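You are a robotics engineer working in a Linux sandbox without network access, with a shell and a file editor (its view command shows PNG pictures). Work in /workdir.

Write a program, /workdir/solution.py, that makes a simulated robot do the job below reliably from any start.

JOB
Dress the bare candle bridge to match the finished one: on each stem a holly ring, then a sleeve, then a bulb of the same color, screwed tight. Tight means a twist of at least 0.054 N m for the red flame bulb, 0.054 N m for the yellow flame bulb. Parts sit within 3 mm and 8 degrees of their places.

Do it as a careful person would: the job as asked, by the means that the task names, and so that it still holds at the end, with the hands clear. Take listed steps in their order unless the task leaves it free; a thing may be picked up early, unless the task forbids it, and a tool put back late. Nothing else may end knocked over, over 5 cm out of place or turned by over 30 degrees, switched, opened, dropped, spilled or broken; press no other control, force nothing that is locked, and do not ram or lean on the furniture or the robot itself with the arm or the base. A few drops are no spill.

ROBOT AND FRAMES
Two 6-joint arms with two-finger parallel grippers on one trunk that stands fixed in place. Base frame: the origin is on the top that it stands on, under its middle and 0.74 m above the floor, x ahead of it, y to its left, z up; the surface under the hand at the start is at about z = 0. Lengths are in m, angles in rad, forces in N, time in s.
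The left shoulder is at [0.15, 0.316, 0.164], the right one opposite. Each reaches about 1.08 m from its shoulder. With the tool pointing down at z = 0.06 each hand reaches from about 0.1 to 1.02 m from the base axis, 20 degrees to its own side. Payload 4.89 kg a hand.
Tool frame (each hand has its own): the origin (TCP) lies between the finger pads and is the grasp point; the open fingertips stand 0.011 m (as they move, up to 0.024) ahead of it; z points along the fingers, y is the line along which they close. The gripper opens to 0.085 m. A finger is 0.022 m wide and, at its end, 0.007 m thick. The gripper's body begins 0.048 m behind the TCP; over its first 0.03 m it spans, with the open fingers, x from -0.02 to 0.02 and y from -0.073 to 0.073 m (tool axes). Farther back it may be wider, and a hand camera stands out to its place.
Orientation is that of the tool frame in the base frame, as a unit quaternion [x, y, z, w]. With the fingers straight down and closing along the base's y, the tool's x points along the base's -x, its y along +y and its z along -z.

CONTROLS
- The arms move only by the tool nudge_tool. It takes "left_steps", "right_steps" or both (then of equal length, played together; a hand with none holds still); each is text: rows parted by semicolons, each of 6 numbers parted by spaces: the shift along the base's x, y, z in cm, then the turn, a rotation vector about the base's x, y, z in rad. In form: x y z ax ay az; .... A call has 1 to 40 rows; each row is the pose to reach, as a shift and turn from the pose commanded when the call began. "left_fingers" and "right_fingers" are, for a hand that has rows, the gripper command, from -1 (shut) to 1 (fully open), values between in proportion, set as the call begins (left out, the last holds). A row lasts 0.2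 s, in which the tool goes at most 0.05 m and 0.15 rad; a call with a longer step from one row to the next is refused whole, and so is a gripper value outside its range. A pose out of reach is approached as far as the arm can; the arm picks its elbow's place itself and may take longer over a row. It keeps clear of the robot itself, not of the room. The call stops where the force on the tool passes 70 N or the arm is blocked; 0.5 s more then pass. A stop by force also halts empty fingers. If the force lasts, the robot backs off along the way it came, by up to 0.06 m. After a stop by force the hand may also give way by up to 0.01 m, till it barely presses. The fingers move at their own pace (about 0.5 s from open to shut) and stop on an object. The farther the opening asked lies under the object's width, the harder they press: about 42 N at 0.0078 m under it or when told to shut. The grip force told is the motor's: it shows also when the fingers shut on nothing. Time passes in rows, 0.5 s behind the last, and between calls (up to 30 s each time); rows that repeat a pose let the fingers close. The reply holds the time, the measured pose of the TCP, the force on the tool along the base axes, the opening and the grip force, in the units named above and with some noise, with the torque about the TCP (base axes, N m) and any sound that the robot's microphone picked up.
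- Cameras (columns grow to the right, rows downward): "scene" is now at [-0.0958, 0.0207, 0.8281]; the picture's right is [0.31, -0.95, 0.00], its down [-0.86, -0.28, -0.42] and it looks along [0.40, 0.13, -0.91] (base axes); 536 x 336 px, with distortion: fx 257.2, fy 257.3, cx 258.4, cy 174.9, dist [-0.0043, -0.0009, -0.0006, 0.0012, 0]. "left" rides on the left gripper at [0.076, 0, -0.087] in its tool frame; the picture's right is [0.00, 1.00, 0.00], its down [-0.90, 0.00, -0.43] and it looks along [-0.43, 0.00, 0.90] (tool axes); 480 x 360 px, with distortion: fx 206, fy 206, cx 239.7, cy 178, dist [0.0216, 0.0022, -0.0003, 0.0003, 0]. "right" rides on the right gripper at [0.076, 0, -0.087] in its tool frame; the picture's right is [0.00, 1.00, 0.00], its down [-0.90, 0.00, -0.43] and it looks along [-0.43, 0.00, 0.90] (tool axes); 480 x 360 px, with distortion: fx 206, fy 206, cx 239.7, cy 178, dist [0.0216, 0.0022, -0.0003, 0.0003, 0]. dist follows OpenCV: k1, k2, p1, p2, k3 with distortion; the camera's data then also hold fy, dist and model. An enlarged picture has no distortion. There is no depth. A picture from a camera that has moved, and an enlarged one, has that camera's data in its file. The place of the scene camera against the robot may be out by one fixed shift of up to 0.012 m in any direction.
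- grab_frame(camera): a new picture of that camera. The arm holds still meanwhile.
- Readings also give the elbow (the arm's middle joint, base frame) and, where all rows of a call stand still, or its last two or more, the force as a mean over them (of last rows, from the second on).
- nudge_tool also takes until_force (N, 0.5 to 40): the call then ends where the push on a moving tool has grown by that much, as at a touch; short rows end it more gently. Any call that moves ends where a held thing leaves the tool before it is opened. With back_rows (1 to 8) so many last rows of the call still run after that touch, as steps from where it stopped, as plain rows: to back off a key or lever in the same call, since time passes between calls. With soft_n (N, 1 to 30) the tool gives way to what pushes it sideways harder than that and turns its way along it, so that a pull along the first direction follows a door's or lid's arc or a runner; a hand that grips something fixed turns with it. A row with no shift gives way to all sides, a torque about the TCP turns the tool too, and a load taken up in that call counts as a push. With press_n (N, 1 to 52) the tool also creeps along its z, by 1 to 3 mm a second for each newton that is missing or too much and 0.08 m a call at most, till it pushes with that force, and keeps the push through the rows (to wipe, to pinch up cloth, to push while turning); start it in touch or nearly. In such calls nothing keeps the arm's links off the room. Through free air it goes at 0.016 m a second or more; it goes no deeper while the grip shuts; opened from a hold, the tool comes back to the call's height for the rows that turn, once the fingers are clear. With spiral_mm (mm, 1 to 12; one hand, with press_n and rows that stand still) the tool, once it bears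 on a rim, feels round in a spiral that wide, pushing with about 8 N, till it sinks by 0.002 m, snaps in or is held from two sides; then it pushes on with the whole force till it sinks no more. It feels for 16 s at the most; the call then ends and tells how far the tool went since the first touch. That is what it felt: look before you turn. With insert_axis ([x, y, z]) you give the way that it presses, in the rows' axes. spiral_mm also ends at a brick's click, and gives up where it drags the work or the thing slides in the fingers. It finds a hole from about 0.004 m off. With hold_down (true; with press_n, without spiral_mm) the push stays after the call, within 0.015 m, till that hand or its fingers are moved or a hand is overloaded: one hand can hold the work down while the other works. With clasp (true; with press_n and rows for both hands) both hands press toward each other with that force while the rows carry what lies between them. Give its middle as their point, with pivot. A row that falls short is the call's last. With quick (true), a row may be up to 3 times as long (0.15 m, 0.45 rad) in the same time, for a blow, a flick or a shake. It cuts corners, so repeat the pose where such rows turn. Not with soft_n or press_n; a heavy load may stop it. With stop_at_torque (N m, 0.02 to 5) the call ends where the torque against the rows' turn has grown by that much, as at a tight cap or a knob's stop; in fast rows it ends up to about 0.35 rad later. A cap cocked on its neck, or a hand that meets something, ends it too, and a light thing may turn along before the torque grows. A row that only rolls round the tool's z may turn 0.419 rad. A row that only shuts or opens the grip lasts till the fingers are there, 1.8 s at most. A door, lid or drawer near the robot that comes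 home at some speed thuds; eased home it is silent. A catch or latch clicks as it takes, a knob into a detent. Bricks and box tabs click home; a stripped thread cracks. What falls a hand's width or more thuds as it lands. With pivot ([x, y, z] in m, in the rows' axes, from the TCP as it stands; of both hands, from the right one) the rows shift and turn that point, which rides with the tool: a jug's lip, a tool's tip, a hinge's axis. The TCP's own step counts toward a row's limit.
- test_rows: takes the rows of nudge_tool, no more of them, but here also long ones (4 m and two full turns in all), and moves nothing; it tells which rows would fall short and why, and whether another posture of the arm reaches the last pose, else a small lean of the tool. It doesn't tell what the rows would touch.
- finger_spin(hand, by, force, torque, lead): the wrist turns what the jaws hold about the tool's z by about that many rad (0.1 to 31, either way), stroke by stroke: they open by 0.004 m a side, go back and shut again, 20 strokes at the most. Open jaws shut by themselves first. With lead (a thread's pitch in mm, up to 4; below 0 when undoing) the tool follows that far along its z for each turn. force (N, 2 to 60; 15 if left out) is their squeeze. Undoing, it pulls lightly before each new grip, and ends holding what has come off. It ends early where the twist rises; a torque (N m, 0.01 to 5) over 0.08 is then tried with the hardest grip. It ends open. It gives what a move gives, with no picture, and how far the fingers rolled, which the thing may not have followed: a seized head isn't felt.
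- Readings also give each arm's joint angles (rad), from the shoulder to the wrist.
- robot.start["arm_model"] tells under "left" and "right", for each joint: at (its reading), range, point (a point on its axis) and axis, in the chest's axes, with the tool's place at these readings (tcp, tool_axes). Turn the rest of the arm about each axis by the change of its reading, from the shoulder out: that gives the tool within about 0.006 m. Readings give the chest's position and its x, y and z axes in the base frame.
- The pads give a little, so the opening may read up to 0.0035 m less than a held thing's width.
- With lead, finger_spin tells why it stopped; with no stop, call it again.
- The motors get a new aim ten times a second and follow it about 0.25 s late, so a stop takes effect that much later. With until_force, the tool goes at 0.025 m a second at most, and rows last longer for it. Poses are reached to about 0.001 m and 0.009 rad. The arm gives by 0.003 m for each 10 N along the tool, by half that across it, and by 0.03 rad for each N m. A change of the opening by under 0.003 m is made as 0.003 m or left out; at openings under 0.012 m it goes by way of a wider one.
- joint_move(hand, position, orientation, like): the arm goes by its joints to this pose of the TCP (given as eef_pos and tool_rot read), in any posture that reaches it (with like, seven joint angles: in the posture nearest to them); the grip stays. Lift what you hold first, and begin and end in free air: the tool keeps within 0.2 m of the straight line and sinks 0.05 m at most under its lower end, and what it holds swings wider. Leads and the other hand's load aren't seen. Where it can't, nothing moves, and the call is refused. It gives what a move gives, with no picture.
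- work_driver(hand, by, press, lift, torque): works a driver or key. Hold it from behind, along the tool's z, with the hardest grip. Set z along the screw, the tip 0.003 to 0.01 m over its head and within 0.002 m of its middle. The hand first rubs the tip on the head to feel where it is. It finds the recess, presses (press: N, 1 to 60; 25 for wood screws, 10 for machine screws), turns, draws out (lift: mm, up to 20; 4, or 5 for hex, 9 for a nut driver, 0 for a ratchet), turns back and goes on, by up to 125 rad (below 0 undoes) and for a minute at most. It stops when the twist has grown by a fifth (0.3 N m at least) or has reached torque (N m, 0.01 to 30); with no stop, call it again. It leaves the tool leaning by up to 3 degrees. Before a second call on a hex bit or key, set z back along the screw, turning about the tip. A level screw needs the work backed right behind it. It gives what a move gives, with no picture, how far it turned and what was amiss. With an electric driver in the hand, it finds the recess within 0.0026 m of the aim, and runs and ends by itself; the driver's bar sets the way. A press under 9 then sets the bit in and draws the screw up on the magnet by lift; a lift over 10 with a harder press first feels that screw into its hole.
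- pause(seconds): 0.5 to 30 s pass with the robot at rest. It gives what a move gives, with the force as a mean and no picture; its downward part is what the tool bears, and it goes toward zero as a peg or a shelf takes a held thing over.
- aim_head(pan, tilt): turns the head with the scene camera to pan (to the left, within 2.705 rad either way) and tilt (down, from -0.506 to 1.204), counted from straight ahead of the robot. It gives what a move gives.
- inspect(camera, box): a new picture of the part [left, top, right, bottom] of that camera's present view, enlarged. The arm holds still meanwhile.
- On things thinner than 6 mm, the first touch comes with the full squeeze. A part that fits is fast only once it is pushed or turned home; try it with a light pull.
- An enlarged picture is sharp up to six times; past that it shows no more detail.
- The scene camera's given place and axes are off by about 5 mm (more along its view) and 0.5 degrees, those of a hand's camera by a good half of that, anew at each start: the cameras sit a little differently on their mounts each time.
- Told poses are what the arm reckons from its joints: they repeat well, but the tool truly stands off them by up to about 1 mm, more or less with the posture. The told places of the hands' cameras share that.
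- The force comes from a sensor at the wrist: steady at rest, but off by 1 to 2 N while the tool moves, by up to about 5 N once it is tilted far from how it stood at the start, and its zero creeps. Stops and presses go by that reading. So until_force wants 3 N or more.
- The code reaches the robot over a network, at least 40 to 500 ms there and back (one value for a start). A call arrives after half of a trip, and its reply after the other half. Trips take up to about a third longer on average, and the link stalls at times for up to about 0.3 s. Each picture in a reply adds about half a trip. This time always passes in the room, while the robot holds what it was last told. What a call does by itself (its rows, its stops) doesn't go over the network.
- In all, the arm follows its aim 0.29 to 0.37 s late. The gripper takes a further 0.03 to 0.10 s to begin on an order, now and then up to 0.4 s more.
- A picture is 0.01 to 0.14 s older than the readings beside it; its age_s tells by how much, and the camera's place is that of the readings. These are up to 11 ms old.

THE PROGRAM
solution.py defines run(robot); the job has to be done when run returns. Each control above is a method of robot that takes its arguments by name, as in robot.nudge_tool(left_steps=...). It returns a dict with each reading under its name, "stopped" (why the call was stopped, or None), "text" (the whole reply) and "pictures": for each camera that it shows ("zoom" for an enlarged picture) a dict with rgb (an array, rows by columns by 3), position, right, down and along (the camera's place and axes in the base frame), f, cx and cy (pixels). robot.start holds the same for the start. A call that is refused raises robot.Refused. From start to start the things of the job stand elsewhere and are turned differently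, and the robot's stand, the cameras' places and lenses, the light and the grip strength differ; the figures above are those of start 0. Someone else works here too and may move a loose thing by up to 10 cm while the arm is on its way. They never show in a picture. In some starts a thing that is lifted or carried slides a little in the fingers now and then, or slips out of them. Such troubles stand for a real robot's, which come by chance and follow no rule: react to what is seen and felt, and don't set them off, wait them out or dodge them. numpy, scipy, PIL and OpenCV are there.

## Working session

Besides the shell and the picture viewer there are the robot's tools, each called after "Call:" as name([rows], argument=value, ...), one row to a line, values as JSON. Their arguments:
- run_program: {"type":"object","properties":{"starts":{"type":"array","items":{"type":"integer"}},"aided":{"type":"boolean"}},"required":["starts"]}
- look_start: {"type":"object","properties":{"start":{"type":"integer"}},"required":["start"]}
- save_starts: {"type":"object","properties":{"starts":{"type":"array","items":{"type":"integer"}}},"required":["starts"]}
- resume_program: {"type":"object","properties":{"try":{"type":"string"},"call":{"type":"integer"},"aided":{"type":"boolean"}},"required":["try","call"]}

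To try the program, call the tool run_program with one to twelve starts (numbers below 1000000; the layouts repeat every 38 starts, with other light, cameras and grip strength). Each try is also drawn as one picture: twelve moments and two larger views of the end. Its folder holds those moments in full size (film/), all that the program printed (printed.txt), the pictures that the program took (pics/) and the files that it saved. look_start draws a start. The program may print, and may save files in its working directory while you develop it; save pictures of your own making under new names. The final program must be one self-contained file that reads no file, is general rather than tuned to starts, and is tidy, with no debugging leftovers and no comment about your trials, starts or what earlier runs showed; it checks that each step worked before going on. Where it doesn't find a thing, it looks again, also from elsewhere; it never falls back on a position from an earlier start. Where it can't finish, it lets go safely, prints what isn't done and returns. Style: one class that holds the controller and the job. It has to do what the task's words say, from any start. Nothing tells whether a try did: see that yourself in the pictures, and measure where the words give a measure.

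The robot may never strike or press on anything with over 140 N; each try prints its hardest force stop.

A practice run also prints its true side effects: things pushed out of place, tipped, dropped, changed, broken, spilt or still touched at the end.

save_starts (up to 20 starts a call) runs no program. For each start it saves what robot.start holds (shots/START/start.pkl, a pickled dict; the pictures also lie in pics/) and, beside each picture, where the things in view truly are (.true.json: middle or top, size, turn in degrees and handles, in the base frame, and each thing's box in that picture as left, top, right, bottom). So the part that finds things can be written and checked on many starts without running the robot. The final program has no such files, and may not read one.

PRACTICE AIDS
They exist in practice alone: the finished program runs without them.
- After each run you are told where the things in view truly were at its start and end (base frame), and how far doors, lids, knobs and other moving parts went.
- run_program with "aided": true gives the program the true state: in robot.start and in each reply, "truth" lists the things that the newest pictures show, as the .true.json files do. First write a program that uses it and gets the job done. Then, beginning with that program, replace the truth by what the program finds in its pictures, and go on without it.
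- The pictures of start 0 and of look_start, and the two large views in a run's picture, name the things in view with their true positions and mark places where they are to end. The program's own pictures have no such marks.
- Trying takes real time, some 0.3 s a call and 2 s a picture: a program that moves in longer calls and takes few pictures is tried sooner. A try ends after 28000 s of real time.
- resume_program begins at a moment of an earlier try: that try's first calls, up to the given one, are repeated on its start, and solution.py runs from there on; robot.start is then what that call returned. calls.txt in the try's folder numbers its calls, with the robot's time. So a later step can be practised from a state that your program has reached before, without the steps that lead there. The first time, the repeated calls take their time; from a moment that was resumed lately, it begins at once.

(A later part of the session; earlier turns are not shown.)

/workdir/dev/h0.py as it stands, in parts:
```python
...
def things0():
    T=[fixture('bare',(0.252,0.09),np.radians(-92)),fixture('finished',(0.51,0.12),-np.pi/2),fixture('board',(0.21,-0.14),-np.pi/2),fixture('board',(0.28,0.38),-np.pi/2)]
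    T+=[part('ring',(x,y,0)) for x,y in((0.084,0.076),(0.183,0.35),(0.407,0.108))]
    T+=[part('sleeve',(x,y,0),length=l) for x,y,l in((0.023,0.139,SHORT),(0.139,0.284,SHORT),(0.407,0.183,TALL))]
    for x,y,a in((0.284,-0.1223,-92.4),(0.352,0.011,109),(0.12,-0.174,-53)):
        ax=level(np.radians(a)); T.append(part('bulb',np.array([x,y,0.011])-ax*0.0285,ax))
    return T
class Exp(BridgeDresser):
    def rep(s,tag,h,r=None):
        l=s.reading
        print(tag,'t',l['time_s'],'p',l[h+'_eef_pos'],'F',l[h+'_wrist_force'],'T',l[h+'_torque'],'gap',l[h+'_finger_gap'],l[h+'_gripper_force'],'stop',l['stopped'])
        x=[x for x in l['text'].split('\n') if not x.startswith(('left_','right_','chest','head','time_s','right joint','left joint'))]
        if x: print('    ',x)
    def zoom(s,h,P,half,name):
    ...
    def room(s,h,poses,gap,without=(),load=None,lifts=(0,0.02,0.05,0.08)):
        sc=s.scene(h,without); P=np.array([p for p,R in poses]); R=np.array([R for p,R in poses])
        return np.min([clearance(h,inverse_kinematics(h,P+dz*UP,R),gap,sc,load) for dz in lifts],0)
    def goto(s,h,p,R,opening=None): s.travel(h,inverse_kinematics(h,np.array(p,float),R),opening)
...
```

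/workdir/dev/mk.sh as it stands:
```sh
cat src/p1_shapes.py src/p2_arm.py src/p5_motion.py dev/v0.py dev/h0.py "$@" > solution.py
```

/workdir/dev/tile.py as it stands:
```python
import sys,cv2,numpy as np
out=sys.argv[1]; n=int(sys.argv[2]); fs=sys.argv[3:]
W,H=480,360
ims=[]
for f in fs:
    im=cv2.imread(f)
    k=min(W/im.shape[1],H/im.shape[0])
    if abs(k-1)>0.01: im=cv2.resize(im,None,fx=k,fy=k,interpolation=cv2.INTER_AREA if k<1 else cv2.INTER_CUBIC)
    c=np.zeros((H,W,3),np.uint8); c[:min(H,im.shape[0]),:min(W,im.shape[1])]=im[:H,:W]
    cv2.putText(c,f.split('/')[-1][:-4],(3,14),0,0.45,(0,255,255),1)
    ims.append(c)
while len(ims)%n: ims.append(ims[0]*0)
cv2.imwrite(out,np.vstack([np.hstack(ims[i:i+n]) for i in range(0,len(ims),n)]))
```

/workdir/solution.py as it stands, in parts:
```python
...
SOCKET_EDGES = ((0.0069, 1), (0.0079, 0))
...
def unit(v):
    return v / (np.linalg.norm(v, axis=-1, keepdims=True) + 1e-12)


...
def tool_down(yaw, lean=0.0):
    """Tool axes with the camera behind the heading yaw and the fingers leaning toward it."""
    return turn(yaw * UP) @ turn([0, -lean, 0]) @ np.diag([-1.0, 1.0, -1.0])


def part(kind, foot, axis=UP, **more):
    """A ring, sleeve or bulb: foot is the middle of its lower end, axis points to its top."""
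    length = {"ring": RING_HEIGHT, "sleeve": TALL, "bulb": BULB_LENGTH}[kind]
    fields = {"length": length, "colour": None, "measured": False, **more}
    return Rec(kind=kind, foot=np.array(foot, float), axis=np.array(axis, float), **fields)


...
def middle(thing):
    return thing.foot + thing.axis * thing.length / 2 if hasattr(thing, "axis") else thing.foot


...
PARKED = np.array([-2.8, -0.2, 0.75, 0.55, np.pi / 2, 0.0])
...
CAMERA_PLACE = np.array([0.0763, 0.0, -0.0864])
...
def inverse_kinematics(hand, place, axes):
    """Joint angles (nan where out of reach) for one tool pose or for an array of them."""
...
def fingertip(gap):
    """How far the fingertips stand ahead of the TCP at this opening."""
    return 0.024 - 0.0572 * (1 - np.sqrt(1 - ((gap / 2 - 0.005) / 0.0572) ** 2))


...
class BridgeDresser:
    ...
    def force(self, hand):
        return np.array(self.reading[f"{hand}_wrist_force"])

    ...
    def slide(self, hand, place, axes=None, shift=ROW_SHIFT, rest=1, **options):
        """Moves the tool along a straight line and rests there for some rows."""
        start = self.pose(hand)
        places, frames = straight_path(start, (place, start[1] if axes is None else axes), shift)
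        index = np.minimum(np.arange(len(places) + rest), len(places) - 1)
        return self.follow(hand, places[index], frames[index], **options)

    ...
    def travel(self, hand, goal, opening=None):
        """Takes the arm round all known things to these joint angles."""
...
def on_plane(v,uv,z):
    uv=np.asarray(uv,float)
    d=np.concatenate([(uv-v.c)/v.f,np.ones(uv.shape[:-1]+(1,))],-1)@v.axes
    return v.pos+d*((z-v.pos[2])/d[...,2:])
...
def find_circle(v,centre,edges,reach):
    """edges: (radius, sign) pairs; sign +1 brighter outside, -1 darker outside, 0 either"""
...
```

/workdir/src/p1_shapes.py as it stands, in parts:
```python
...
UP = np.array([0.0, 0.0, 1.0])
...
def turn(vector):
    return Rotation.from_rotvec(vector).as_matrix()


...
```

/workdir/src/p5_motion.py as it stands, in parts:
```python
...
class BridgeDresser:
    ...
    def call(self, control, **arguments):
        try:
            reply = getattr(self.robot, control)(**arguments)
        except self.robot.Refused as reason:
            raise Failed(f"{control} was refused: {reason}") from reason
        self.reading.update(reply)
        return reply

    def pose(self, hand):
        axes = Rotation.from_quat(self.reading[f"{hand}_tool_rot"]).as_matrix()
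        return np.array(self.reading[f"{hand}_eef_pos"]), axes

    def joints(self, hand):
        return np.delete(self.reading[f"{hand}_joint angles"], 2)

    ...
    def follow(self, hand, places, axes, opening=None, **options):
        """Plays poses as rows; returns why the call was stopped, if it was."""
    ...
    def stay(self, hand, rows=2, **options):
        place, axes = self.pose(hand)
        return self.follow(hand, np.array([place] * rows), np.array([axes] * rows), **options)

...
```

Call:
resume_program(try="012_start0", call=24, aided=true)

```text
start 0: the program ran to its end; ended at 151 s after 18 calls; force stops 0; side effects: none; picture: runs/015_start0/film.png
truly, at the start (base frame, m): bare candle bridge middle [0.252, 0.09, 0.071], turned -92.0 degrees; holly ring middle [0.183, 0.35, 0.006], turned 178.0 degrees; short candle sleeve middle [0.139, 0.284, 0.03], turned 103.0 degrees; holly ring middle [0.084, 0.076, 0.006], turned -19.0 degrees; tall candle sleeve middle [0.407, 0.183, 0.043], turned 55.0 degrees; holly ring middle [0.407, 0.108, 0.006], turned -20.0 degrees; short candle sleeve middle [0.023, 0.139, 0.03], turned -35.0 degrees; red flame bulb middle [0.283, -0.122, 0.011], turned 86.0 degrees; yellow flame bulb middle [0.12, -0.174, 0.011], turned 127.0 degrees; red flame bulb middle [0.352, 0.011, 0.011], turned -163.0 degrees; finished candle bridge middle [0.51, 0.12, 0.093], turned -90.0 degrees; bulb holder middle [0.21, -0.14, 0.01], turned -90.0 degrees; peg board middle [0.28, 0.38, 0.013], turned -90.0 degrees
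truly, at the end (base frame, m): bare candle bridge middle [0.251, 0.09, 0.071], turned -92.0 degrees; short candle sleeve middle [0.139, 0.284, 0.03], turned 103.0 degrees; holly ring middle [0.084, 0.076, 0.006], turned -19.0 degrees; tall candle sleeve middle [0.407, 0.183, 0.043], turned 55.0 degrees; holly ring middle [0.407, 0.108, 0.006], turned -20.0 degrees; short candle sleeve middle [0.023, 0.139, 0.03], turned -35.0 degrees; red flame bulb middle [0.283, -0.122, 0.011], turned 86.0 degrees; yellow flame bulb middle [0.12, -0.174, 0.011], turned 127.0 degrees; red flame bulb middle [0.248, 0.005, 0.113], turned -132.0 degrees; bulb holder middle [0.21, -0.14, 0.01], turned -90.0 degrees; peg board middle [0.28, 0.38, 0.013], turned -90.0 degrees; finished candle bridge middle [0.51, 0.12, 0.093], turned -90.0 degrees
[ 0.963  0.176  1.845  2.025  1.573 -2.702]
grip t 55.4 p [0.2522, 0.0898, 0.1696] F [0.0, -0.1, 0.4] T [0.02, 0.0, 0.01] gap 0.0211 19.8 stop None
press5 t 57.9 p [0.2523, 0.0902, 0.1695] F [0.0, -0.9, 5.0] T [0.02, 0.09, 0.0] gap 0.0211 20.3 stop None
press15 t 60.5 p [0.2522, 0.0903, 0.169] F [-2.4, -3.3, 14.6] T [-0.08, 0.07, 0.06] gap 0.0211 20.1 stop None
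      truth a_side red flame bulb [0.252, 0.09, 0.157] -80.0 1
pull t 63.8 p [0.2519, 0.0898, 0.1921] F [0.4, 0.1, -0.3] T [-0.01, 0.05, -0.01] gap 0.0211 20.0 stop None
      truth b_side red flame bulb [0.252, 0.09, 0.181] -80.0 1
above t 71.5 p [0.2482, 0.0045, 0.1385] F [0.2, 0.1, 0.2] T [-0.03, 0.03, 0.0] gap 0.0211 19.5 stop None
      truth c_top red flame bulb [0.248, 0.005, 0.127] 178.0 1
in t 73.9 p [0.2486, 0.0048, 0.1314] F [-0.2, -0.3, 0.5] T [0.0, 0.03, -0.01] gap 0.0211 19.8 stop stopped in row 6 (right hand): the force on the tool changed by as much as was asked; the commanded pose now lies on the row's line, as far along as the tool got
     ["stopped in row 6 (right hand): the force on the tool changed by as much as was asked; the commanded pose now lies on the row's line, as far along as the tool got"]
depth -0.00410000000000002
spin t 93.5 p [0.2486, 0.0045, 0.1292] F [0.0, -0.2, 0.2] T [0.0, 0.0, -0.01] gap 0.0316 0.0 stop None
     ['fingers rolled: 6.004', 'strokes: 3']
      truth d_top0 red flame bulb [0.249, 0.005, 0.118] -166.0 0
spin t 122.2 p [0.248, 0.004, 0.1262] F [0.1, 0.0, 0.0] T [-0.01, 0.0, -0.01] gap 0.0316 0.1 stop None
     ['fingers rolled: 6.004', 'strokes: 4']
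      truth d_top1 red flame bulb [0.248, 0.005, 0.115] -149.0 0
spin t 150.9 p [0.2479, 0.0045, 0.1242] F [0.0, -0.1, -0.3] T [0.0, 0.0, 0.0] gap 0.0316 0.0 stop None
     ['fingers rolled: 6.004', 'strokes: 4']
      truth d_top2 red flame bulb [0.248, 0.005, 0.113] -132.0 0
```

```bash
cd /workdir; tail -5 runs/015_start0/calls.txt; cat > dev/e10.py <<'EOF'
def run(robot):
    e=Exp(robot); e.things=things0(); e.wall=0.64; e.things.pop(-2)
    e.call('pause',seconds=1); h='right'; e.rep('rest',h); print(e.joints(h))
    S=np.array([0.2490,0.0048,0.096])
    def roll(by,step=0.3,**k):
        p,R=e.pose(h); n=max(1,int(abs(by)/step))
        return e.follow(h,np.array([p]*n),np.array([R@turn([0,0,by*(i+1)/n]) for i in range(n)]),**k)
    r=e.call('finger_spin',hand=h,by=9.0,torque=0.07,lead=2.5); e.rep('spin',h); print(e.joints(h))
    e.zoom(h,S+0.015*UP,0.025,f'a_top')
    if e.joints(h)[5]>1: roll(-2)
    e.stay(h,3,opening=0.018); e.rep('grip',h)
    e.call('pause',seconds=1); e.rep('rest',h)
    for i in range(10):
        roll(0.05); e.call('pause',seconds=0.5); print(i,e.joints(h)[5],e.reading[h+'_torque'],e.reading[h+'_wrist_force'],e.reading['text'].split('\n')[0])
    e.zoom(h,S+0.015*UP,0.025,f'b_top')
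    print(e.reading['text'])
    e.stay(h,3,opening=0.034); e.rep('open',h)
    e.zoom(h,S+0.015*UP,0.025,f'c_top')
EOF
sh dev/mk.sh dev/e10.py
```

```text
38 93.8 s inspect
39 122.2 s finger_spin
40 122.5 s inspect
41 150.9 s finger_spin
42 151.1 s inspect
```

Call:
resume_program(try="015_start0", call=41, aided=true)

```text
start 0: the program ran to its end; ended at 196 s after 28 calls; force stops 0; side effects: none; picture: runs/016_start0/film.png
truly, at the start (base frame, m): bare candle bridge middle [0.252, 0.09, 0.071], turned -92.0 degrees; holly ring middle [0.183, 0.35, 0.006], turned 178.0 degrees; short candle sleeve middle [0.139, 0.284, 0.03], turned 103.0 degrees; holly ring middle [0.084, 0.076, 0.006], turned -19.0 degrees; tall candle sleeve middle [0.407, 0.183, 0.043], turned 55.0 degrees; holly ring middle [0.407, 0.108, 0.006], turned -20.0 degrees; short candle sleeve middle [0.023, 0.139, 0.03], turned -35.0 degrees; red flame bulb middle [0.283, -0.122, 0.011], turned 86.0 degrees; yellow flame bulb middle [0.12, -0.174, 0.011], turned 127.0 degrees; red flame bulb middle [0.352, 0.011, 0.011], turned -163.0 degrees; finished candle bridge middle [0.51, 0.12, 0.093], turned -90.0 degrees; bulb holder middle [0.21, -0.14, 0.01], turned -90.0 degrees; peg board middle [0.28, 0.38, 0.013], turned -90.0 degrees
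truly, at the end (base frame, m): bare candle bridge middle [0.251, 0.089, 0.071], turned -93.0 degrees; holly ring middle [0.183, 0.35, 0.006], turned 178.0 degrees; short candle sleeve middle [0.139, 0.284, 0.03], turned 103.0 degrees; holly ring middle [0.084, 0.076, 0.006], turned -19.0 degrees; tall candle sleeve middle [0.407, 0.183, 0.043], turned 55.0 degrees; holly ring middle [0.407, 0.108, 0.006], turned -20.0 degrees; short candle sleeve middle [0.023, 0.139, 0.03], turned -35.0 degrees; red flame bulb middle [0.283, -0.122, 0.011], turned 86.0 degrees; yellow flame bulb middle [0.12, -0.174, 0.011], turned 127.0 degrees; red flame bulb middle [0.248, 0.005, 0.113], turned 178.0 degrees; bulb holder middle [0.21, -0.14, 0.01], turned -90.0 degrees; peg board middle [0.28, 0.38, 0.013], turned -90.0 degrees; finished candle bridge middle [0.51, 0.12, 0.093], turned -90.0 degrees
rest t 152.6 p [0.2477, 0.0043, 0.1242] F [0.1, 0.3, 0.0] T [-0.06, 0.0, -0.02] gap 0.0316 0.0 stop None
[ 0.873  0.049  2.131  2.194  1.592 -0.209]
spin t 165.5 p [0.2475, 0.0043, 0.1241] F [0.3, 0.1, -0.2] T [-0.02, 0.03, -0.01] gap 0.0316 0.1 stop the twist at the wrist rose to the torque asked for
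     ['fingers rolled: 0.489', 'strokes: 2', 'stopped: the twist at the wrist rose to the torque asked for']
[ 0.876  0.047  2.135  2.201  1.597 -0.545]
      truth a_top red flame bulb [0.248, 0.005, 0.113] -173.0 0
grip t 167.8 p [0.2474, 0.0043, 0.1243] F [0.3, -0.4, 0.3] T [0.06, 0.02, -0.09] gap 0.0211 20.7 stop None
rest t 169.5 p [0.2474, 0.0043, 0.1243] F [0.3, -0.4, 0.5] T [0.04, 0.08, -0.08] gap 0.0211 20.1 stop None
0 -0.496 [-0.05, 0.01, 0.03] [0.3, 0.2, 0.2] time_s: 171.9
1 -0.442 [-0.14, 0.04, 0.09] [0.3, 0.5, 0.2] time_s: 174.3
2 -0.396 [-0.07, 0.05, 0.08] [0.4, 0.4, 0.0] time_s: 176.6
3 -0.354 [-0.04, 0.09, 0.23] [0.5, 0.2, 0.2] time_s: 179.0
4 -0.302 [-0.01, 0.21, 0.22] [1.0, 0.0, 0.2] time_s: 181.4
5 -0.257 [-0.04, 0.1, 0.28] [0.8, -0.1, 0.3] time_s: 183.7
6 -0.197 [-0.04, 0.04, 0.18] [0.7, 0.1, 0.5] time_s: 186.1
7 -0.152 [-0.06, 0.11, 0.24] [0.8, 0.3, 0.3] time_s: 188.5
8 -0.098 [-0.09, 0.05, 0.2] [0.6, 0.1, 0.4] time_s: 190.8
9 -0.052 [-0.07, 0.11, 0.17] [0.7, 0.3, -0.3] time_s: 193.2
      truth b_top red flame bulb [0.248, 0.005, 0.113] 177.0 0
time_s: 193.2
left_eef_pos: [0.282, 0.203, 0.2446]
left_tool_rot: [0.695, 0.535, -0.381, 0.293]
left_wrist_force: [0.8, 2.3, 0.1]
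left_mean force: [0.83, 2.42, 0.02]
left_torque: [-0.18, 0.06, 0.02]
left_finger_gap: 0.0853
left_gripper_force: 0.2
left_joint angles: [-0.436, -0.525, 0.0, 2.318, 1.005, 0.867, -2.567]
left_elbow: [-0.1298, 0.3231, 0.5322]
right_eef_pos: [0.2475, 0.0046, 0.1242]
right_tool_rot: [-0.448, 0.894, -0.009, 0.011]
right_wrist_force: [0.7, 0.3, -0.3]
right_mean force: [0.67, 0.39, -0.2]
right_torque: [-0.07, 0.11, 0.17]
right_finger_gap: 0.0221
right_gripper_force: 21.6
right_joint angles: [0.876, 0.051, 0.0, 2.129, 2.192, 1.597, -0.052]
right_elbow: [0.0679, -0.3991, 0.589]
chest position: [-0.0001, -0.0001, 0.164]
chest axes: [[1.0, 0.0, 0.0], [0.0, 1.0, 0.0], [0.0, 0.0, 1.0]]
head pan, tilt: [0.311, 1.133]
open t 195.3 p [0.2474, 0.0046, 0.1241] F [0.3, 0.5, -0.1] T [-0.08, 0.03, -0.02] gap 0.0343 0.1 stop None
      truth c_top red flame bulb [0.248, 0.005, 0.113] 178.0 0
```

```bash
cd /workdir
cat >> dev/h0.py <<'EOF'
    def pick_yaw(s,h,place_of,lean,gap,without,load=None,lifts=(0,0.02,0.05,0.08),prefer=None):
        ys=np.arange(36)*np.pi/18; poses=[(place_of(tool_down(y,lean)),tool_down(y,lean)) for y in ys]
        r=s.room(h,poses,gap,without,load,lifts)
        q=inverse_kinematics(h,np.array([p for p,R in poses]),np.array([R for p,R in poses]))
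        c=np.where(r>0,np.nan_to_num(np.abs(q-s.joints(h)).max(1))-200*np.minimum(r,0.012),99); i=int(np.argmin(c)); print('yaw',ys[i],r[i],(r>0).sum())
        return poses[i]
    def stem(s,h,S,name):
        v=s.zoom(h,S,0.02,name); f=find_circle(v,S,SOCKET_EDGES,0.008); print(name,f.centre,f.radius,f.good); return f.centre
def berries(v,c):
    im=v.rgb.astype('f4'); red=cv2.GaussianBlur(np.log(im[...,0]+15)-np.log(im[...,1]+15),(0,0),1.5)
    n,lab,st,cen=cv2.connectedComponentsWithStats((red>0.45).astype('u1'))
    r=0.002*v.f/np.linalg.norm(c-v.pos)
    P=np.array([on_plane(v,cen[i],c[2]) for i in range(1,n) if 0.3<st[i,4]/(np.pi*r*r)<3])
    P=P[np.abs(np.linalg.norm(P-c,axis=1)-0.018)<0.007]
    x=least_squares(lambda x:np.hypot(*(P[:,:2]-x[:2]).T)-x[2],[*c[:2],0.018]); print('berries',len(P),x.x,np.abs(x.fun).max())
    return np.r_[x.x[:2],c[2]]
EOF
cat > dev/e11.py <<'EOF'
def run(robot):
    e=Exp(robot); e.things=things0(); e.wall=0.64; T=list(e.things)
    e.travel('left',PARKED); h='right'
    S=np.array([0.2517,0.0898,0.142])
    def where(t):
        r=robot.grab_frame(camera=h); c=[np.array(x['centre']) for x in r['truth'] if t.kind in x['name'] and abs(x['size'][2]-t.length)<0.002]
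        c=min(c,key=lambda c:np.linalg.norm(c-middle(t))); print('where',c); t.foot=np.r_[c[:2],0]
    def probe(S,foot,R,name):
        for off in (2.2,1.5,1.0,0.6,0):
            d=off*0.001*unit(R[:,1]+[R[0,0],R[1,0],0])
            e.slide(h,S+d+0.004*UP-R@foot,R)
            if off in(1.5,0): e.zoom(h,S,0.02,name+str(off))
            e.slide(h,S+d-0.008*UP-R@foot,R,shift=0.002,until_force=4)
            p,Q=e.pose(h); print(name,off,'foot',(p+Q@foot-S)*1000,e.force(h),bool(e.reading['stopped']))
            if off: e.slide(h,p+0.01*UP)
    # ring
    t=T[6]; lean=-0.5
    def ring_place(R):
        corner=np.array([-0.011,0,fingertip(0.05)]); low=R@corner; hx=unit(R[:,0]*[1,1,0])
        return t.foot+0.0012*UP-low-0.004*hx
    p,R=e.pick_yaw(h,ring_place,lean,0.064,[t]); e.goto(h,p+0.1*UP,R,0.064); where(t)
    p,R=e.pick_yaw(h,ring_place,lean,0.064,[t]); e.goto(h,p+0.04*UP,R)
    v=e.zoom(h,t.foot,0.035,'a_ring'); t.foot=berries(v,t.foot+0.013*UP)-0.013*UP
    e.slide(h,ring_place(R),R,shift=0.02); e.rep('down',h)
    e.stay(h,3,opening=0.044); e.rep('grip',h)
    p,R=e.pose(h); e.things=[x for x in e.things if x is not t]
    e.slide(h,p+0.05*UP); e.rep('lift',h); p2,R=e.pose(h)
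    v=e.zoom(h,t.foot+p2-p,0.035,'b_ring'); c=berries(v,t.foot+p2-p+0.013*UP)-0.013*UP
    foot=v.tR.T@(c-v.tp); e.load[h]=part('ring',foot,R.T@UP); print(foot)
    p,R=e.pick_yaw(h,lambda R:S+0.01*UP-R@foot,lean,0.064,[],None,(0,-0.05,0.03)); hx=unit(R[:,0]*[1,1,0])
    e.goto(h,p+0.02*UP-0.045*hx,R); S=e.stem(h,S,'c_stem')
    probe(S,foot,R,'d_ring')
    e.slide(h,np.r_[S[:2],0.044]-R@foot,R,shift=0.01,until_force=5); e.rep('seat',h); p,Q=e.pose(h); print(p+Q@foot)
    e.stay(h,3,opening=0.062); e.load[h]=None
    e.slide(h,p+0.12*UP); e.zoom(h,np.r_[S[:2],0.05],0.04,'e_ring')
    # sleeve
    t=T[9]; lean=-0.7
    def sleeve_place(R):
        cam=R@CAMERA_PLACE; return t.foot+(t.length-0.006)*UP-cam*[1,1,0]
    p,R=e.pick_yaw(h,sleeve_place,lean,0.04,[t]); e.goto(h,p+0.1*UP,R,0.04); where(t)
    p,R=e.pick_yaw(h,sleeve_place,lean,0.04,[t]); e.goto(h,p+0.045*UP,R)
    top=t.foot+t.length*UP; v=e.zoom(h,top,0.02,'f_sleeve'); f=find_circle(v,top,((0.0088,1),(0.0116,0)),0.008); print(f); t.foot=f.centre*[1,1,0]
    e.slide(h,sleeve_place(R),R,shift=0.02); e.rep('down',h)
    e.stay(h,3,opening=0.019); e.rep('grip',h)
    p,R=e.pose(h); e.things=[x for x in e.things if x is not t]
    e.slide(h,p+0.05*UP); e.rep('lift',h); p2,R=e.pose(h); c=t.foot+p2-p
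    v=e.zoom(h,c,0.02,'g_sleeve'); f=find_circle(v,c+t.length*UP,((0.0088,1),(0.0116,0)),0.004); print(f)
    g=find_circle(v,c,((0.0088,-1),),0.003); print(g)
    foot=v.tR.T@((g.centre if g.good>0.5 else f.centre-t.length*UP)-v.tp); e.load[h]=part('sleeve',foot,R.T@UP); print(foot)
    p,R=e.pick_yaw(h,lambda R:S+0.01*UP-R@foot,lean,0.04,[],None,(0,-0.05,-0.09,0.03)); hx=unit(R[:,0]*[1,1,0])
    e.goto(h,p+0.02*UP-0.04*hx,R); S=e.stem(h,S,'h_stem')
    probe(S,foot,R,'i_sleeve')
    e.slide(h,np.r_[S[:2],0.054]-R@foot,R,shift=0.01,until_force=6); e.rep('seat',h); p,Q=e.pose(h); print(p+Q@foot)
    e.stay(h,3,opening=0.04); e.load[h]=None
    e.slide(h,p+0.05*UP); e.zoom(h,S,0.02,'j_sleeve')
EOF
sh dev/mk.sh dev/e11.py
cat > dev/fake.py <<'EOF'
# kinematic stand-in to catch typos before a real run
import numpy as np,pickle,sys,json
from scipy.spatial.transform import Rotation
ns={}; exec(open('/workdir/solution.py').read(),ns)
class Fake:
    class Refused(Exception): pass
    def __init__(s,n=0):
        s.start=pickle.load(open(f'/workdir/shots/{n}/start.pkl','rb')); s.r=dict(s.start); s.r['text']=''; s.r['stopped']=None
        s.truth=json.load(open(f'/workdir/shots/{n}/pics/000_scene.true.json'))['things']
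    def nudge_tool(s,**k):
        for h in('left','right'):
            if h+'_steps' in k:
                rows=np.array([[float(x) for x in r.split()] for r in k[h+'_steps'].split(';')]); assert len(rows)<=40
                p=np.array(s.r[h+'_eef_pos'])+rows[-1,:3]/100; R=Rotation.from_rotvec(rows[-1,3:])*Rotation.from_quat(s.r[h+'_tool_rot'])
                q=ns['inverse_kinematics'](h,p,R.as_matrix())
                if not(np.all(q>ns['JOINT_LOW']-0.05) and np.all(q<ns['JOINT_HIGH']+0.05)): print('!! LIMIT',q)
                s.r[h+'_eef_pos']=p; s.r[h+'_tool_rot']=R.as_quat(); s.r[h+'_joint angles']=np.insert(q,2,0)
                if h+'_fingers' in k: s.r[h+'_finger_gap']=(k[h+'_fingers']+1)*0.0425
        return dict(s.r)
    def pause(s,**k): return dict(s.r)
    def finger_spin(s,**k): return dict(s.r)
    def grab_frame(s,camera): return {'truth':s.truth}
    def inspect(s,camera,box):
        R=Rotation.from_quat(s.r[camera+'_tool_rot']).as_matrix(); A=ns['CAMERA_AXES']@R.T; z=480/(box[2]-box[0])
        return {'truth':s.truth,'pictures':{'zoom':dict(rgb=np.random.randint(0,255,(358,480,3),'u1'),position=s.r[camera+'_eef_pos']+R@ns['CAMERA_PLACE'],right=A[0],down=A[1],along=A[2],f=206*z,cx=(240-box[0])*z,cy=(178-box[1])*z)}}
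ns['berries']=lambda v,c:c
ns['find_circle']=lambda v,c,*a:ns['Rec'](centre=np.array(c),radius=0,good=1,score=1)
import os; os.makedirs('/tmp/fk',exist_ok=True); os.chdir('/tmp/fk')
ns['run'](Fake())
EOF
python3 dev/fake.py 2>&1 | grep -v truth | cut -c1-200
```

```text
yaw 4.1887902047863905 0.012426991463830125 7
where [0.407 0.108 0.006]
yaw 4.1887902047863905 0.012426991463830125 7
down t 0.0 p [0.4049 0.1044 0.0244] F [0.0, 0.0, 0.0] T [0.0, 0.0, 0.0] gap 0.064 0.1 stop None
     ['']
grip t 0.0 p [0.4049 0.1044 0.0244] F [0.0, 0.0, 0.0] T [0.0, 0.0, 0.0] gap 0.044 0.1 stop None
     ['']
lift t 0.0 p [0.4049 0.1044 0.0744] F [0.0, 0.0, 0.0] T [0.0, 0.0, 0.0] gap 0.044 0.1 stop None
     ['']
[-0.0081  0.      0.0234]
yaw 4.363323129985824 0.019999999999999997 34
c_stem [0.2517 0.0898 0.142 ] 0 1
d_ring 2.2 foot [ 2.0496  0.7979 -8.0003] [0. 0. 0.] False
d_ring 1.5 foot [ 1.3976  0.5449 -8.0003] [0. 0. 0.] False
d_ring 1.0 foot [ 0.9316  0.3629 -8.0003] [0. 0. 0.] False
d_ring 0.6 foot [ 0.5586  0.2179 -8.0003] [0. 0. 0.] False
d_ring 0 foot [-0.0004 -0.0001 -8.0003] [0. 0. 0.] False
seat t 0.0 p [0.2503 0.0859 0.0684] F [0.0, 0.0, 0.0] T [0.0, 0.0, 0.0] gap 0.044 0.1 stop None
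     ['']
[0.2517 0.0898 0.044 ]
yaw 4.71238898038469 0.019999999999999997 20
where [0.407 0.183 0.043]
yaw 4.71238898038469 0.019999999999999997 20
namespace(centre=array([0.407, 0.183, 0.085]), radius=0, good=1, score=1)
down t 0.0 p [0.407  0.1803 0.079 ] F [0.0, 0.0, 0.0] T [0.0, 0.0, 0.0] gap 0.04 0.1 stop None
     ['']
grip t 0.0 p [0.407  0.1803 0.079 ] F [0.0, 0.0, 0.0] T [0.0, 0.0, 0.0] gap 0.019 0.1 stop None
     ['']
lift t 0.0 p [0.407  0.1803 0.129 ] F [0.0, 0.0, 0.0] T [0.0, 0.0, 0.0] gap 0.019 0.1 stop None
     ['']
namespace(centre=array([0.407, 0.183, 0.135]), radius=0, good=1, score=1)
namespace(centre=array([0.407, 0.183, 0.05 ]), radius=0, good=1, score=1)
[-0.0488  0.      0.0622]
yaw 4.363323129985824 0.01088387727885952 34
h_stem [0.2517 0.0898 0.142 ] 0 1
i_sleeve 2.2 foot [ 2.0975  0.6543 -8.0002] [0. 0. 0.] False
i_sleeve 1.5 foot [ 1.4305  0.4453 -8.0002] [0. 0. 0.] False
i_sleeve 1.0 foot [ 0.9525  0.2953 -8.0002] [0. 0. 0.] False
i_sleeve 0.6 foot [ 0.5715  0.1753 -8.0002] [0. 0. 0.] False
i_sleeve 0 foot [-0.0015 -0.0037 -8.0002] [0. 0. 0.] False
seat t 0.0 p [0.2508 0.0873 0.133 ] F [0.0, 0.0, 0.0] T [0.0, 0.0, 0.0] gap 0.019 0.1 stop None
     ['']
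[0.2517 0.0898 0.054 ]
```

Call:
run_program(starts=[0,38], aided=true)

```text
start 0: the program ran to its end; ended at 106 s after 61 calls; force stops 0; side effects: none; picture: runs/017_start0/film.png
truly, at the start (base frame, m): bare candle bridge middle [0.252, 0.09, 0.071], turned -92.0 degrees; holly ring middle [0.183, 0.35, 0.006], turned 178.0 degrees; short candle sleeve middle [0.139, 0.284, 0.03], turned 103.0 degrees; holly ring middle [0.084, 0.076, 0.006], turned -19.0 degrees; tall candle sleeve middle [0.407, 0.183, 0.043], turned 55.0 degrees; holly ring middle [0.407, 0.108, 0.006], turned -20.0 degrees; short candle sleeve middle [0.023, 0.139, 0.03], turned -35.0 degrees; red flame bulb middle [0.283, -0.122, 0.011], turned 86.0 degrees; yellow flame bulb middle [0.12, -0.174, 0.011], turned 127.0 degrees; red flame bulb middle [0.352, 0.011, 0.011], turned -163.0 degrees; finished candle bridge middle [0.51, 0.12, 0.093], turned -90.0 degrees; bulb holder middle [0.21, -0.14, 0.01], turned -90.0 degrees; peg board middle [0.28, 0.38, 0.013], turned -90.0 degrees
truly, at the end (base frame, m): bare candle bridge middle [0.252, 0.09, 0.071], turned -92.0 degrees; holly ring middle [0.183, 0.35, 0.006], turned 178.0 degrees; short candle sleeve middle [0.139, 0.284, 0.03], turned 103.0 degrees; holly ring middle [0.084, 0.076, 0.006], turned -19.0 degrees; tall candle sleeve middle [0.252, 0.09, 0.099], turned 34.0 degrees; holly ring middle [0.251, 0.089, 0.05], turned -9.0 degrees; short candle sleeve middle [0.023, 0.139, 0.03], turned -35.0 degrees; red flame bulb middle [0.283, -0.122, 0.011], turned 86.0 degrees; yellow flame bulb middle [0.12, -0.174, 0.011], turned 127.0 degrees; red flame bulb middle [0.352, 0.011,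 0.011], turned -163.0 degrees; bulb holder middle [0.21, -0.14, 0.01], turned -90.0 degrees; finished candle bridge middle [0.51, 0.12, 0.093], turned -90.0 degrees; peg board middle [0.28, 0.38, 0.013], turned -90.0 degrees
[1.5 0.6 1. ] False
      truth d_ring0 holly ring [0.251, 0.089, 0.152] -9.0 0
d_ring 0 foot [ 0.0708 -0.1305 -7.6616] [1.5 0.8 0.9] False
seat t 53.3 p [0.2496, 0.0847, 0.0688] F [1.2, 1.0, 1.7] T [-0.14, 0.14, 0.06] gap 0.0493 19.8 stop None
[0.2513 0.0896 0.044 ]
      truth e_ring bare candle bridge [0.252, 0.09, 0.071] -92.0 0
      truth e_ring holly ring [0.251, 0.089, 0.05] -9.0 0
yaw 4.71238898038469 0.019999999999999997 20
where [0.407 0.183 0.043]
yaw 4.71238898038469 0.019999999999999997 20
      truth f_sleeve tall candle sleeve [0.407, 0.183, 0.043] 55.0 0
namespace(centre=array([0.4072, 0.1831, 0.085 ]), radius=np.float64(0.00882653033416798), score=0.5561848282814026, good=np.float64(1.0))
down t 63.9 p [0.4067, 0.1804, 0.0794] F [2.3, 1.9, 1.7] T [-0.38, 0.24, 0.2] gap 0.0405 0.1 stop None
grip t 65.6 p [0.4073, 0.1805, 0.0796] F [2.2, 1.7, 1.7] T [-0.3, 0.21, 0.18] gap 0.0231 20.0 stop None
lift t 67.3 p [0.4075, 0.1806, 0.1297] F [2.0, 1.3, 1.0] T [-0.27, 0.21, 0.16] gap 0.0231 20.4 stop None
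      truth g_sleeve tall candle sleeve [0.407, 0.183, 0.092] 55.0 0
namespace(centre=array([0.4072, 0.1834, 0.1351]), radius=np.float64(0.008803697339916008), score=0.41484785079956055, good=np.float64(0.8222222222222222))
namespace(centre=array([0.4074, 0.183 , 0.0501]), radius=np.float64(0.008968294895046696), score=0.7972022294998169, good=np.float64(1.0))
[-0.0489  0.0001  0.0624]
yaw 4.363323129985824 0.010908139818612854 34
h_stem [0.2517 0.0893 0.142 ] 0.006924147747307468 1.0
i_sleeve 2.2 foot [ 0.5666  0.9794 -1.9664] [0.9 0.6 0.1] True
      truth i_sleeve1.5 tall candle sleeve [0.252, 0.09, 0.189] 35.0 0
i_sleeve 1.5 foot [ 0.5772  0.4182 -7.2708] [1.5 1.1 0.7] False
i_sleeve 1.0 foot [ 0.741   0.6471 -7.8512] [1.8 1.1 1.1] False
i_sleeve 0.6 foot [ 0.2146  0.0385 -7.5705] [1.7 1.4 0.9] False
      truth i_sleeve0 tall candle sleeve [0.252, 0.09, 0.188] 35.0 0
i_sleeve 0 foot [ 0.1462 -0.0446 -1.6508] [1.9 0.8 0.3] True
seat t 101.8 p [0.2509, 0.0872, 0.1359] F [1.7, 1.2, 1.8] T [-0.22, 0.2, 0.11] gap 0.0231 20.6 stop stopped in row 11 (right hand): the force on the tool changed by as much as was asked; the commanded pose now lies on the row's line, as far along as the tool got
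     ["stopped in row 11 (right hand): the force on the tool changed by as much as was asked; the commanded pose now lies on the row's line, as far along as the tool got"]
[0.2518 0.0894 0.0566]
      truth j_sleeve tall candle sleeve [0.252, 0.09, 0.099] 34.0 0

start 38: the program ran to its end; ended at 106 s after 61 calls; force stops 0; side effects: none; picture: runs/017_start38/film.png
truly, at the start (base frame, m): bare candle bridge middle [0.252, 0.09, 0.071], turned -92.0 degrees; holly ring middle [0.183, 0.35, 0.006], turned 178.0 degrees; short candle sleeve middle [0.139, 0.284, 0.03], turned 103.0 degrees; holly ring middle [0.084, 0.076, 0.006], turned -19.0 degrees; tall candle sleeve middle [0.407, 0.183, 0.043], turned 55.0 degrees; holly ring middle [0.407, 0.108, 0.006], turned -20.0 degrees; short candle sleeve middle [0.023, 0.139, 0.03], turned -35.0 degrees; red flame bulb middle [0.283, -0.122, 0.011], turned 86.0 degrees; yellow flame bulb middle [0.12, -0.174, 0.011], turned 127.0 degrees; red flame bulb middle [0.352, 0.011, 0.011], turned -163.0 degrees; peg board middle [0.28, 0.38, 0.013], turned -90.0 degrees; finished candle bridge middle [0.51, 0.12, 0.093], turned -90.0 degrees; bulb holder middle [0.21, -0.14, 0.01], turned -90.0 degrees
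truly, at the end (base frame, m): bare candle bridge middle [0.252, 0.09, 0.071], turned -92.0 degrees; holly ring middle [0.183, 0.35, 0.006], turned 178.0 degrees; short candle sleeve middle [0.139, 0.284, 0.03], turned 103.0 degrees; holly ring middle [0.084, 0.076, 0.006], turned -19.0 degrees; tall candle sleeve middle [0.251, 0.09, 0.099], turned 64.0 degrees; holly ring middle [0.251, 0.09, 0.05], turned -8.0 degrees; short candle sleeve middle [0.023, 0.139, 0.03], turned -35.0 degrees; red flame bulb middle [0.283, -0.122, 0.011], turned 86.0 degrees; yellow flame bulb middle [0.12, -0.174, 0.011], turned 127.0 degrees; red flame bulb middle [0.352, 0.011, 0.011], turned -163.0 degrees; bulb holder middle [0.21, -0.14, 0.01], turned -90.0 degrees; finished candle bridge middle [0.51, 0.12, 0.093], turned -90.0 degrees; peg board middle [0.28, 0.38, 0.013], turned -90.0 degrees
0 holly ring [0.251, 0.09, 0.152] -8.0 0
d_ring 0 foot [ 0.2073  0.1759 -5.68  ] [ 0.2 -1.2  0.4] True
seat t 52.7 p [0.2506, 0.0903, 0.0692] F [-0.4, -1.7, 0.8] T [0.18, -0.12, -0.01] gap 0.0488 18.2 stop None
[0.2515 0.0948 0.0442]
      truth e_ring bare candle bridge [0.252, 0.09, 0.071] -92.0 0
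      truth e_ring holly ring [0.251, 0.09, 0.05] -8.0 0
yaw 4.71238898038469 0.019999999999999997 20
where [0.407 0.183 0.043]
yaw 4.71238898038469 0.019999999999999997 20
      truth f_sleeve tall candle sleeve [0.407, 0.183, 0.043] 55.0 0
namespace(centre=array([0.4057, 0.1881, 0.085 ]), radius=np.float64(0.00881404916126506), score=0.53867506980896, good=np.float64(1.0))
down t 63.6 p [0.4053, 0.1852, 0.0789] F [-1.0, -1.6, 1.9] T [0.07, -0.19, -0.15] gap 0.04 0.1 stop None
grip t 65.3 p [0.4054, 0.1851, 0.0789] F [-1.2, -1.9, 2.6] T [0.05, -0.22, -0.17] gap 0.0231 17.7 stop None
lift t 67.1 p [0.4056, 0.1851, 0.129] F [-0.5, -1.6, 0.8] T [0.15, -0.13, -0.12] gap 0.0231 17.7 stop None
      truth g_sleeve tall candle sleeve [0.406, 0.183, 0.093] 55.0 1
namespace(centre=array([0.4046, 0.1883, 0.1351]), radius=np.float64(0.00879299974507915), score=0.35130709409713745, good=np.float64(0.7444444444444445))
namespace(centre=array([0.4054, 0.1885, 0.0501]), radius=np.float64(0.008960390067291489), score=0.7933130264282227, good=np.float64(1.0))
[-0.0479 -0.0002  0.0625]
yaw 4.886921905584122 0.011018936275510647 34
h_stem [0.2493 0.0947 0.142 ] 0.006919695802273143 0.8777777777777778
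i_sleeve 2.2 foot [0.909  1.7826 0.0366] [-1.  -1.2  2.4] True
      truth i_sleeve1.5 tall candle sleeve [0.252, 0.09, 0.188] 65.0 0
i_sleeve 1.5 foot [ 1.1237  0.6172 -2.4563] [-2.1 -1.8  1.2] True
i_sleeve 1.0 foot [ 0.8386  0.7228 -7.8619] [-0.5 -1.5  1.6] False
i_sleeve 0.6 foot [ 0.0354  0.1365 -8.0577] [-1.  -1.5  2.2] False
      truth i_sleeve0 tall candle sleeve [0.251, 0.09, 0.188] 64.0 0
i_sleeve 0 foot [ 0.0533 -0.3357 -8.2852] [-1.5 -1.1  1.9] False
seat t 101.8 p [0.2506, 0.0913, 0.135] F [-0.4, -1.4, 2.6] T [0.08, -0.22, -0.21] gap 0.0231 17.4 stop stopped in row 10 (right hand): the force on the tool changed by as much as was asked; the commanded pose now lies on the row's line, as far along as the tool got
     ["stopped in row 10 (right hand): the force on the tool changed by as much as was asked; the commanded pose now lies on the row's line, as far along as the tool got"]
[0.2497 0.0951 0.0563]
      truth j_sleeve tall candle sleeve [0.251, 0.09, 0.099] 64.0 0
```

```bash
cd /workdir; ls -la --time-style=full-iso runs/01[78]*/ | head -60
```

```text
runs/017_start0/:
total 10460
drwxr-xr-x  4 agent agent    4096 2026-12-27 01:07:51.779638180 +0000 .
drwxr-xr-x 18 agent agent    4096 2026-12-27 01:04:05.587628640 +0000 ..
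-rw-r--r--  1 agent agent  516134 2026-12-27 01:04:23.586386529 +0000 a_ring.pkl
-rw-r--r--  1 agent agent  221030 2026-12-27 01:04:23.582062416 +0000 a_ring.png
-rw-r--r--  1 agent agent  516134 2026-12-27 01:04:33.819550518 +0000 b_ring.pkl
-rw-r--r--  1 agent agent  237180 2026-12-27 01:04:33.815629830 +0000 b_ring.png
-rw-r--r--  1 agent agent  516134 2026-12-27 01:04:40.059848462 +0000 c_stem.pkl
-rw-r--r--  1 agent agent  222408 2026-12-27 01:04:40.055630093 +0000 c_stem.png
-rw-r--r--  1 agent agent    1238 1970-01-01 00:00:00.000000000 +0000 calls.txt
-rw-r--r--  1 agent agent  516134 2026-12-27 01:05:30.978933002 +0000 d_ring0.pkl
-rw-r--r--  1 agent agent  242263 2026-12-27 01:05:30.974218399 +0000 d_ring0.png
-rw-r--r--  1 agent agent  516134 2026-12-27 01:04:56.256210396 +0000 d_ring1.5.pkl
-rw-r--r--  1 agent agent  243205 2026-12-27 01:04:56.251630777 +0000 d_ring1.5.png
-rw-r--r--  1 agent agent  516134 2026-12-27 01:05:53.135176509 +0000 e_ring.pkl
-rw-r--r--  1 agent agent  237104 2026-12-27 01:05:53.130720636 +0000 e_ring.png
-rw-r--r--  1 agent agent  516134 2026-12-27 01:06:01.544532654 +0000 f_sleeve.pkl
-rw-r--r--  1 agent agent  212075 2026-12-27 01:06:01.540004141 +0000 f_sleeve.png
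drwxr-xr-x  2 agent agent    4096 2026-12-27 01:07:51.771638180 +0000 film
-rw-r--r--  1 agent agent 1567938 1970-01-01 00:00:00.000000000 +0000 film.png
-rw-r--r--  1 agent agent  516134 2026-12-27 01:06:12.942715247 +0000 g_sleeve.pkl
-rw-r--r--  1 agent agent  227940 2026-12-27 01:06:12.938127133 +0000 g_sleeve.png
-rw-r--r--  1 agent agent  516134 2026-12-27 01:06:19.341166183 +0000 h_stem.pkl
-rw-r--r--  1 agent agent  233936 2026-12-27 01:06:19.336473600 +0000 h_stem.png
-rw-r--r--  1 agent agent  516134 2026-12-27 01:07:07.585920131 +0000 i_sleeve0.pkl
-rw-r--r--  1 agent agent  244109 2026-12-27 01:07:07.581412297 +0000 i_sleeve0.png
-rw-r--r--  1 agent agent  516134 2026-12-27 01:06:33.581952719 +0000 i_sleeve1.5.pkl
-rw-r--r--  1 agent agent  243061 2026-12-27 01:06:33.577048386 +0000 i_sleeve1.5.png
-rw-r--r--  1 agent agent  516134 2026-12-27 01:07:29.405560767 +0000 j_sleeve.pkl
-rw-r--r--  1 agent agent  252159 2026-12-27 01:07:29.400363243 +0000 j_sleeve.png
drwxr-xr-x  2 agent agent    4096 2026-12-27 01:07:29.391342287 +0000 pics
-rw-r--r--  1 agent agent    3652 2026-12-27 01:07:29.405560767 +0000 printed.txt
-rw-r--r--  1 agent agent   34301 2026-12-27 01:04:05.244817190 +0000 solution.py

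runs/017_start38/:
total 10768
drwxr-xr-x  4 agent agent    4096 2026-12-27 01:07:38.483637619 +0000 .
drwxr-xr-x 18 agent agent    4096 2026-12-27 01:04:05.587628640 +0000 ..
-rw-r--r--  1 agent agent  516134 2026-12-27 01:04:24.722900742 +0000 a_ring.pkl
-rw-r--r--  1 agent agent  247189 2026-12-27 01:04:24.718887869 +0000 a_ring.png
-rw-r--r--  1 agent agent  516134 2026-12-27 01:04:34.825367188 +0000 b_ring.pkl
-rw-r--r--  1 agent agent  261322 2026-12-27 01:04:34.820672324 +0000 b_ring.png
-rw-r--r--  1 agent agent  516134 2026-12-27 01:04:41.096364743 +0000 c_stem.pkl
-rw-r--r--  1 agent agent  246383 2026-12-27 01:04:41.091802590 +0000 c_stem.png
-rw-r--r--  1 agent agent    1238 1970-01-01 00:00:00.000000000 +0000 calls.txt
-rw-r--r--  1 agent agent  516134 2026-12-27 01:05:29.363666137 +0000 d_ring0.pkl
-rw-r--r--  1 agent agent  263983 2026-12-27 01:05:29.359632173 +0000 d_ring0.png
-rw-r--r--  1 agent agent  516134 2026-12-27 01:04:56.757758825 +0000 d_ring1.5.pkl
-rw-r--r--  1 agent agent  263971 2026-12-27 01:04:56.753093322 +0000 d_ring1.5.png
-rw-r--r--  1 agent agent  516134 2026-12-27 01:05:49.931972038 +0000 e_ring.pkl
-rw-r--r--  1 agent agent  262374 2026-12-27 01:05:49.927771565 +0000 e_ring.png
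-rw-r--r--  1 agent agent  516134 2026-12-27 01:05:58.279743609 +0000 f_sleeve.pkl
-rw-r--r--  1 agent agent  241885 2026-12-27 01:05:58.275633393 +0000 f_sleeve.png
drwxr-xr-x  2 agent agent    4096 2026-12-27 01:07:38.475637619 +0000 film
-rw-r--r--  1 agent agent 1608804 1970-01-01 00:00:00.000000000 +0000 film.png
-rw-r--r--  1 agent agent  516134 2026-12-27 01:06:08.746166945 +0000 g_sleeve.pkl
-rw-r--r--  1 agent agent  253249 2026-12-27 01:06:08.741776102 +0000 g_sleeve.png
-rw-r--r--  1 agent agent  516134 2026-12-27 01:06:15.860428454 +0000 h_stem.pkl
-rw-r--r--  1 agent agent  253617 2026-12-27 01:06:15.856152031 +0000 h_stem.png
```

```bash
cd /workdir; grep -v truth runs/017_start0/printed.txt | head -18; grep -v truth runs/017_start38/printed.txt | head -18; cd runs/017_start38; python3 ../../dev/tile.py ../../dev/m.png 4 a_ring.png b_ring.png c_stem.png d_ring0.png e_ring.png f_sleeve.png g_sleeve.png h_stem.png i_sleeve1.5.png i_sleeve0.png j_sleeve.png ../017_start0/i_sleeve0.png
```

```text
yaw 4.1887902047863905 0.012426991463830125 7
where [0.407 0.108 0.006]
yaw 4.1887902047863905 0.012426991463830125 7
berries 6 [0.4072 0.108  0.0183] 1.1594476147257227e-05
down t 14.3 p [0.4052, 0.1042, 0.0248] F [1.5, 0.6, 0.6] T [-0.14, 0.21, 0.08] gap 0.0639 0.1 stop None
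grip t 16.0 p [0.4052, 0.1042, 0.0249] F [1.2, 0.6, 0.9] T [-0.14, 0.17, 0.05] gap 0.0493 20.5 stop None
lift t 17.7 p [0.4051, 0.1039, 0.0744] F [1.0, 0.5, 0.3] T [-0.09, 0.13, 0.03] gap 0.0493 20.7 stop None
berries 6 [0.4073 0.1085 0.0183] 4.84938193750957e-05
[-0.0073  0.0001  0.0242]
yaw 4.363323129985824 0.019999999999999997 34
c_stem [0.2517 0.0894 0.142 ] 0.006910701509853591 0.9777777777777777
d_ring 2.2 foot [ 1.1678  0.6266 -7.7537] [1.1 0.6 0.6] False
d_ring 1.5 foot [ 1.094   0.4637 -7.7295] [1.  0.6 0.7] False
d_ring 1.0 foot [ 0.974   0.1923 -7.3917] [1.4 0.5 0.3] False
d_ring 0.6 foot [ 0.2978  0.1658 -7.2288] [1.5 0.6 1. ] False
d_ring 0 foot [ 0.0708 -0.1305 -7.6616] [1.5 0.8 0.9] False
seat t 53.3 p [0.2496, 0.0847, 0.0688] F [1.2, 1.0, 1.7] T [-0.14, 0.14, 0.06] gap 0.0493 19.8 stop None
[0.2513 0.0896 0.044 ]
yaw 4.1887902047863905 0.012426991463830125 7
where [0.407 0.108 0.006]
yaw 4.1887902047863905 0.012426991463830125 7
berries 6 [0.4077 0.1132 0.0182] 2.0798649542110026e-05
down t 14.2 p [0.4059, 0.1095, 0.0247] F [-0.5, -1.5, 0.0] T [0.21, -0.15, 0.0] gap 0.064 0.1 stop None
grip t 16.0 p [0.406, 0.1096, 0.0249] F [-0.7, -2.0, 0.5] T [0.25, -0.16, 0.01] gap 0.0488 18.6 stop None
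lift t 17.7 p [0.4057, 0.1096, 0.0746] F [-0.1, -1.4, -0.3] T [0.21, -0.1, 0.0] gap 0.0488 18.6 stop None
berries 6 [0.407  0.1139 0.0182] 5.984181477180009e-05
[-0.008  -0.0008  0.0241]
yaw 4.363323129985824 0.019999999999999997 34
c_stem [0.251  0.0943 0.142 ] 0.006879286492275784 0.9888888888888889
d_ring 2.2 foot [ 1.7136  1.0005 -3.1721] [-0.1 -1.4  0.2] True
d_ring 1.5 foot [ 1.4073  0.9848 -2.8784] [-1.1 -1.6  0.6] True
d_ring 1.0 foot [ 0.8073  0.7848 -7.7784] [-0.4 -1.   0.2] False
d_ring 0.6 foot [ 0.3778  0.0723 -7.7784] [-0.7 -1.5  0.5] False
d_ring 0 foot [ 0.2073  0.1759 -5.68  ] [ 0.2 -1.2  0.4] True
seat t 52.7 p [0.2506, 0.0903, 0.0692] F [-0.4, -1.7, 0.8] T [0.18, -0.12, -0.01] gap 0.0488 18.2 stop None
[0.2515 0.0948 0.0442]
```

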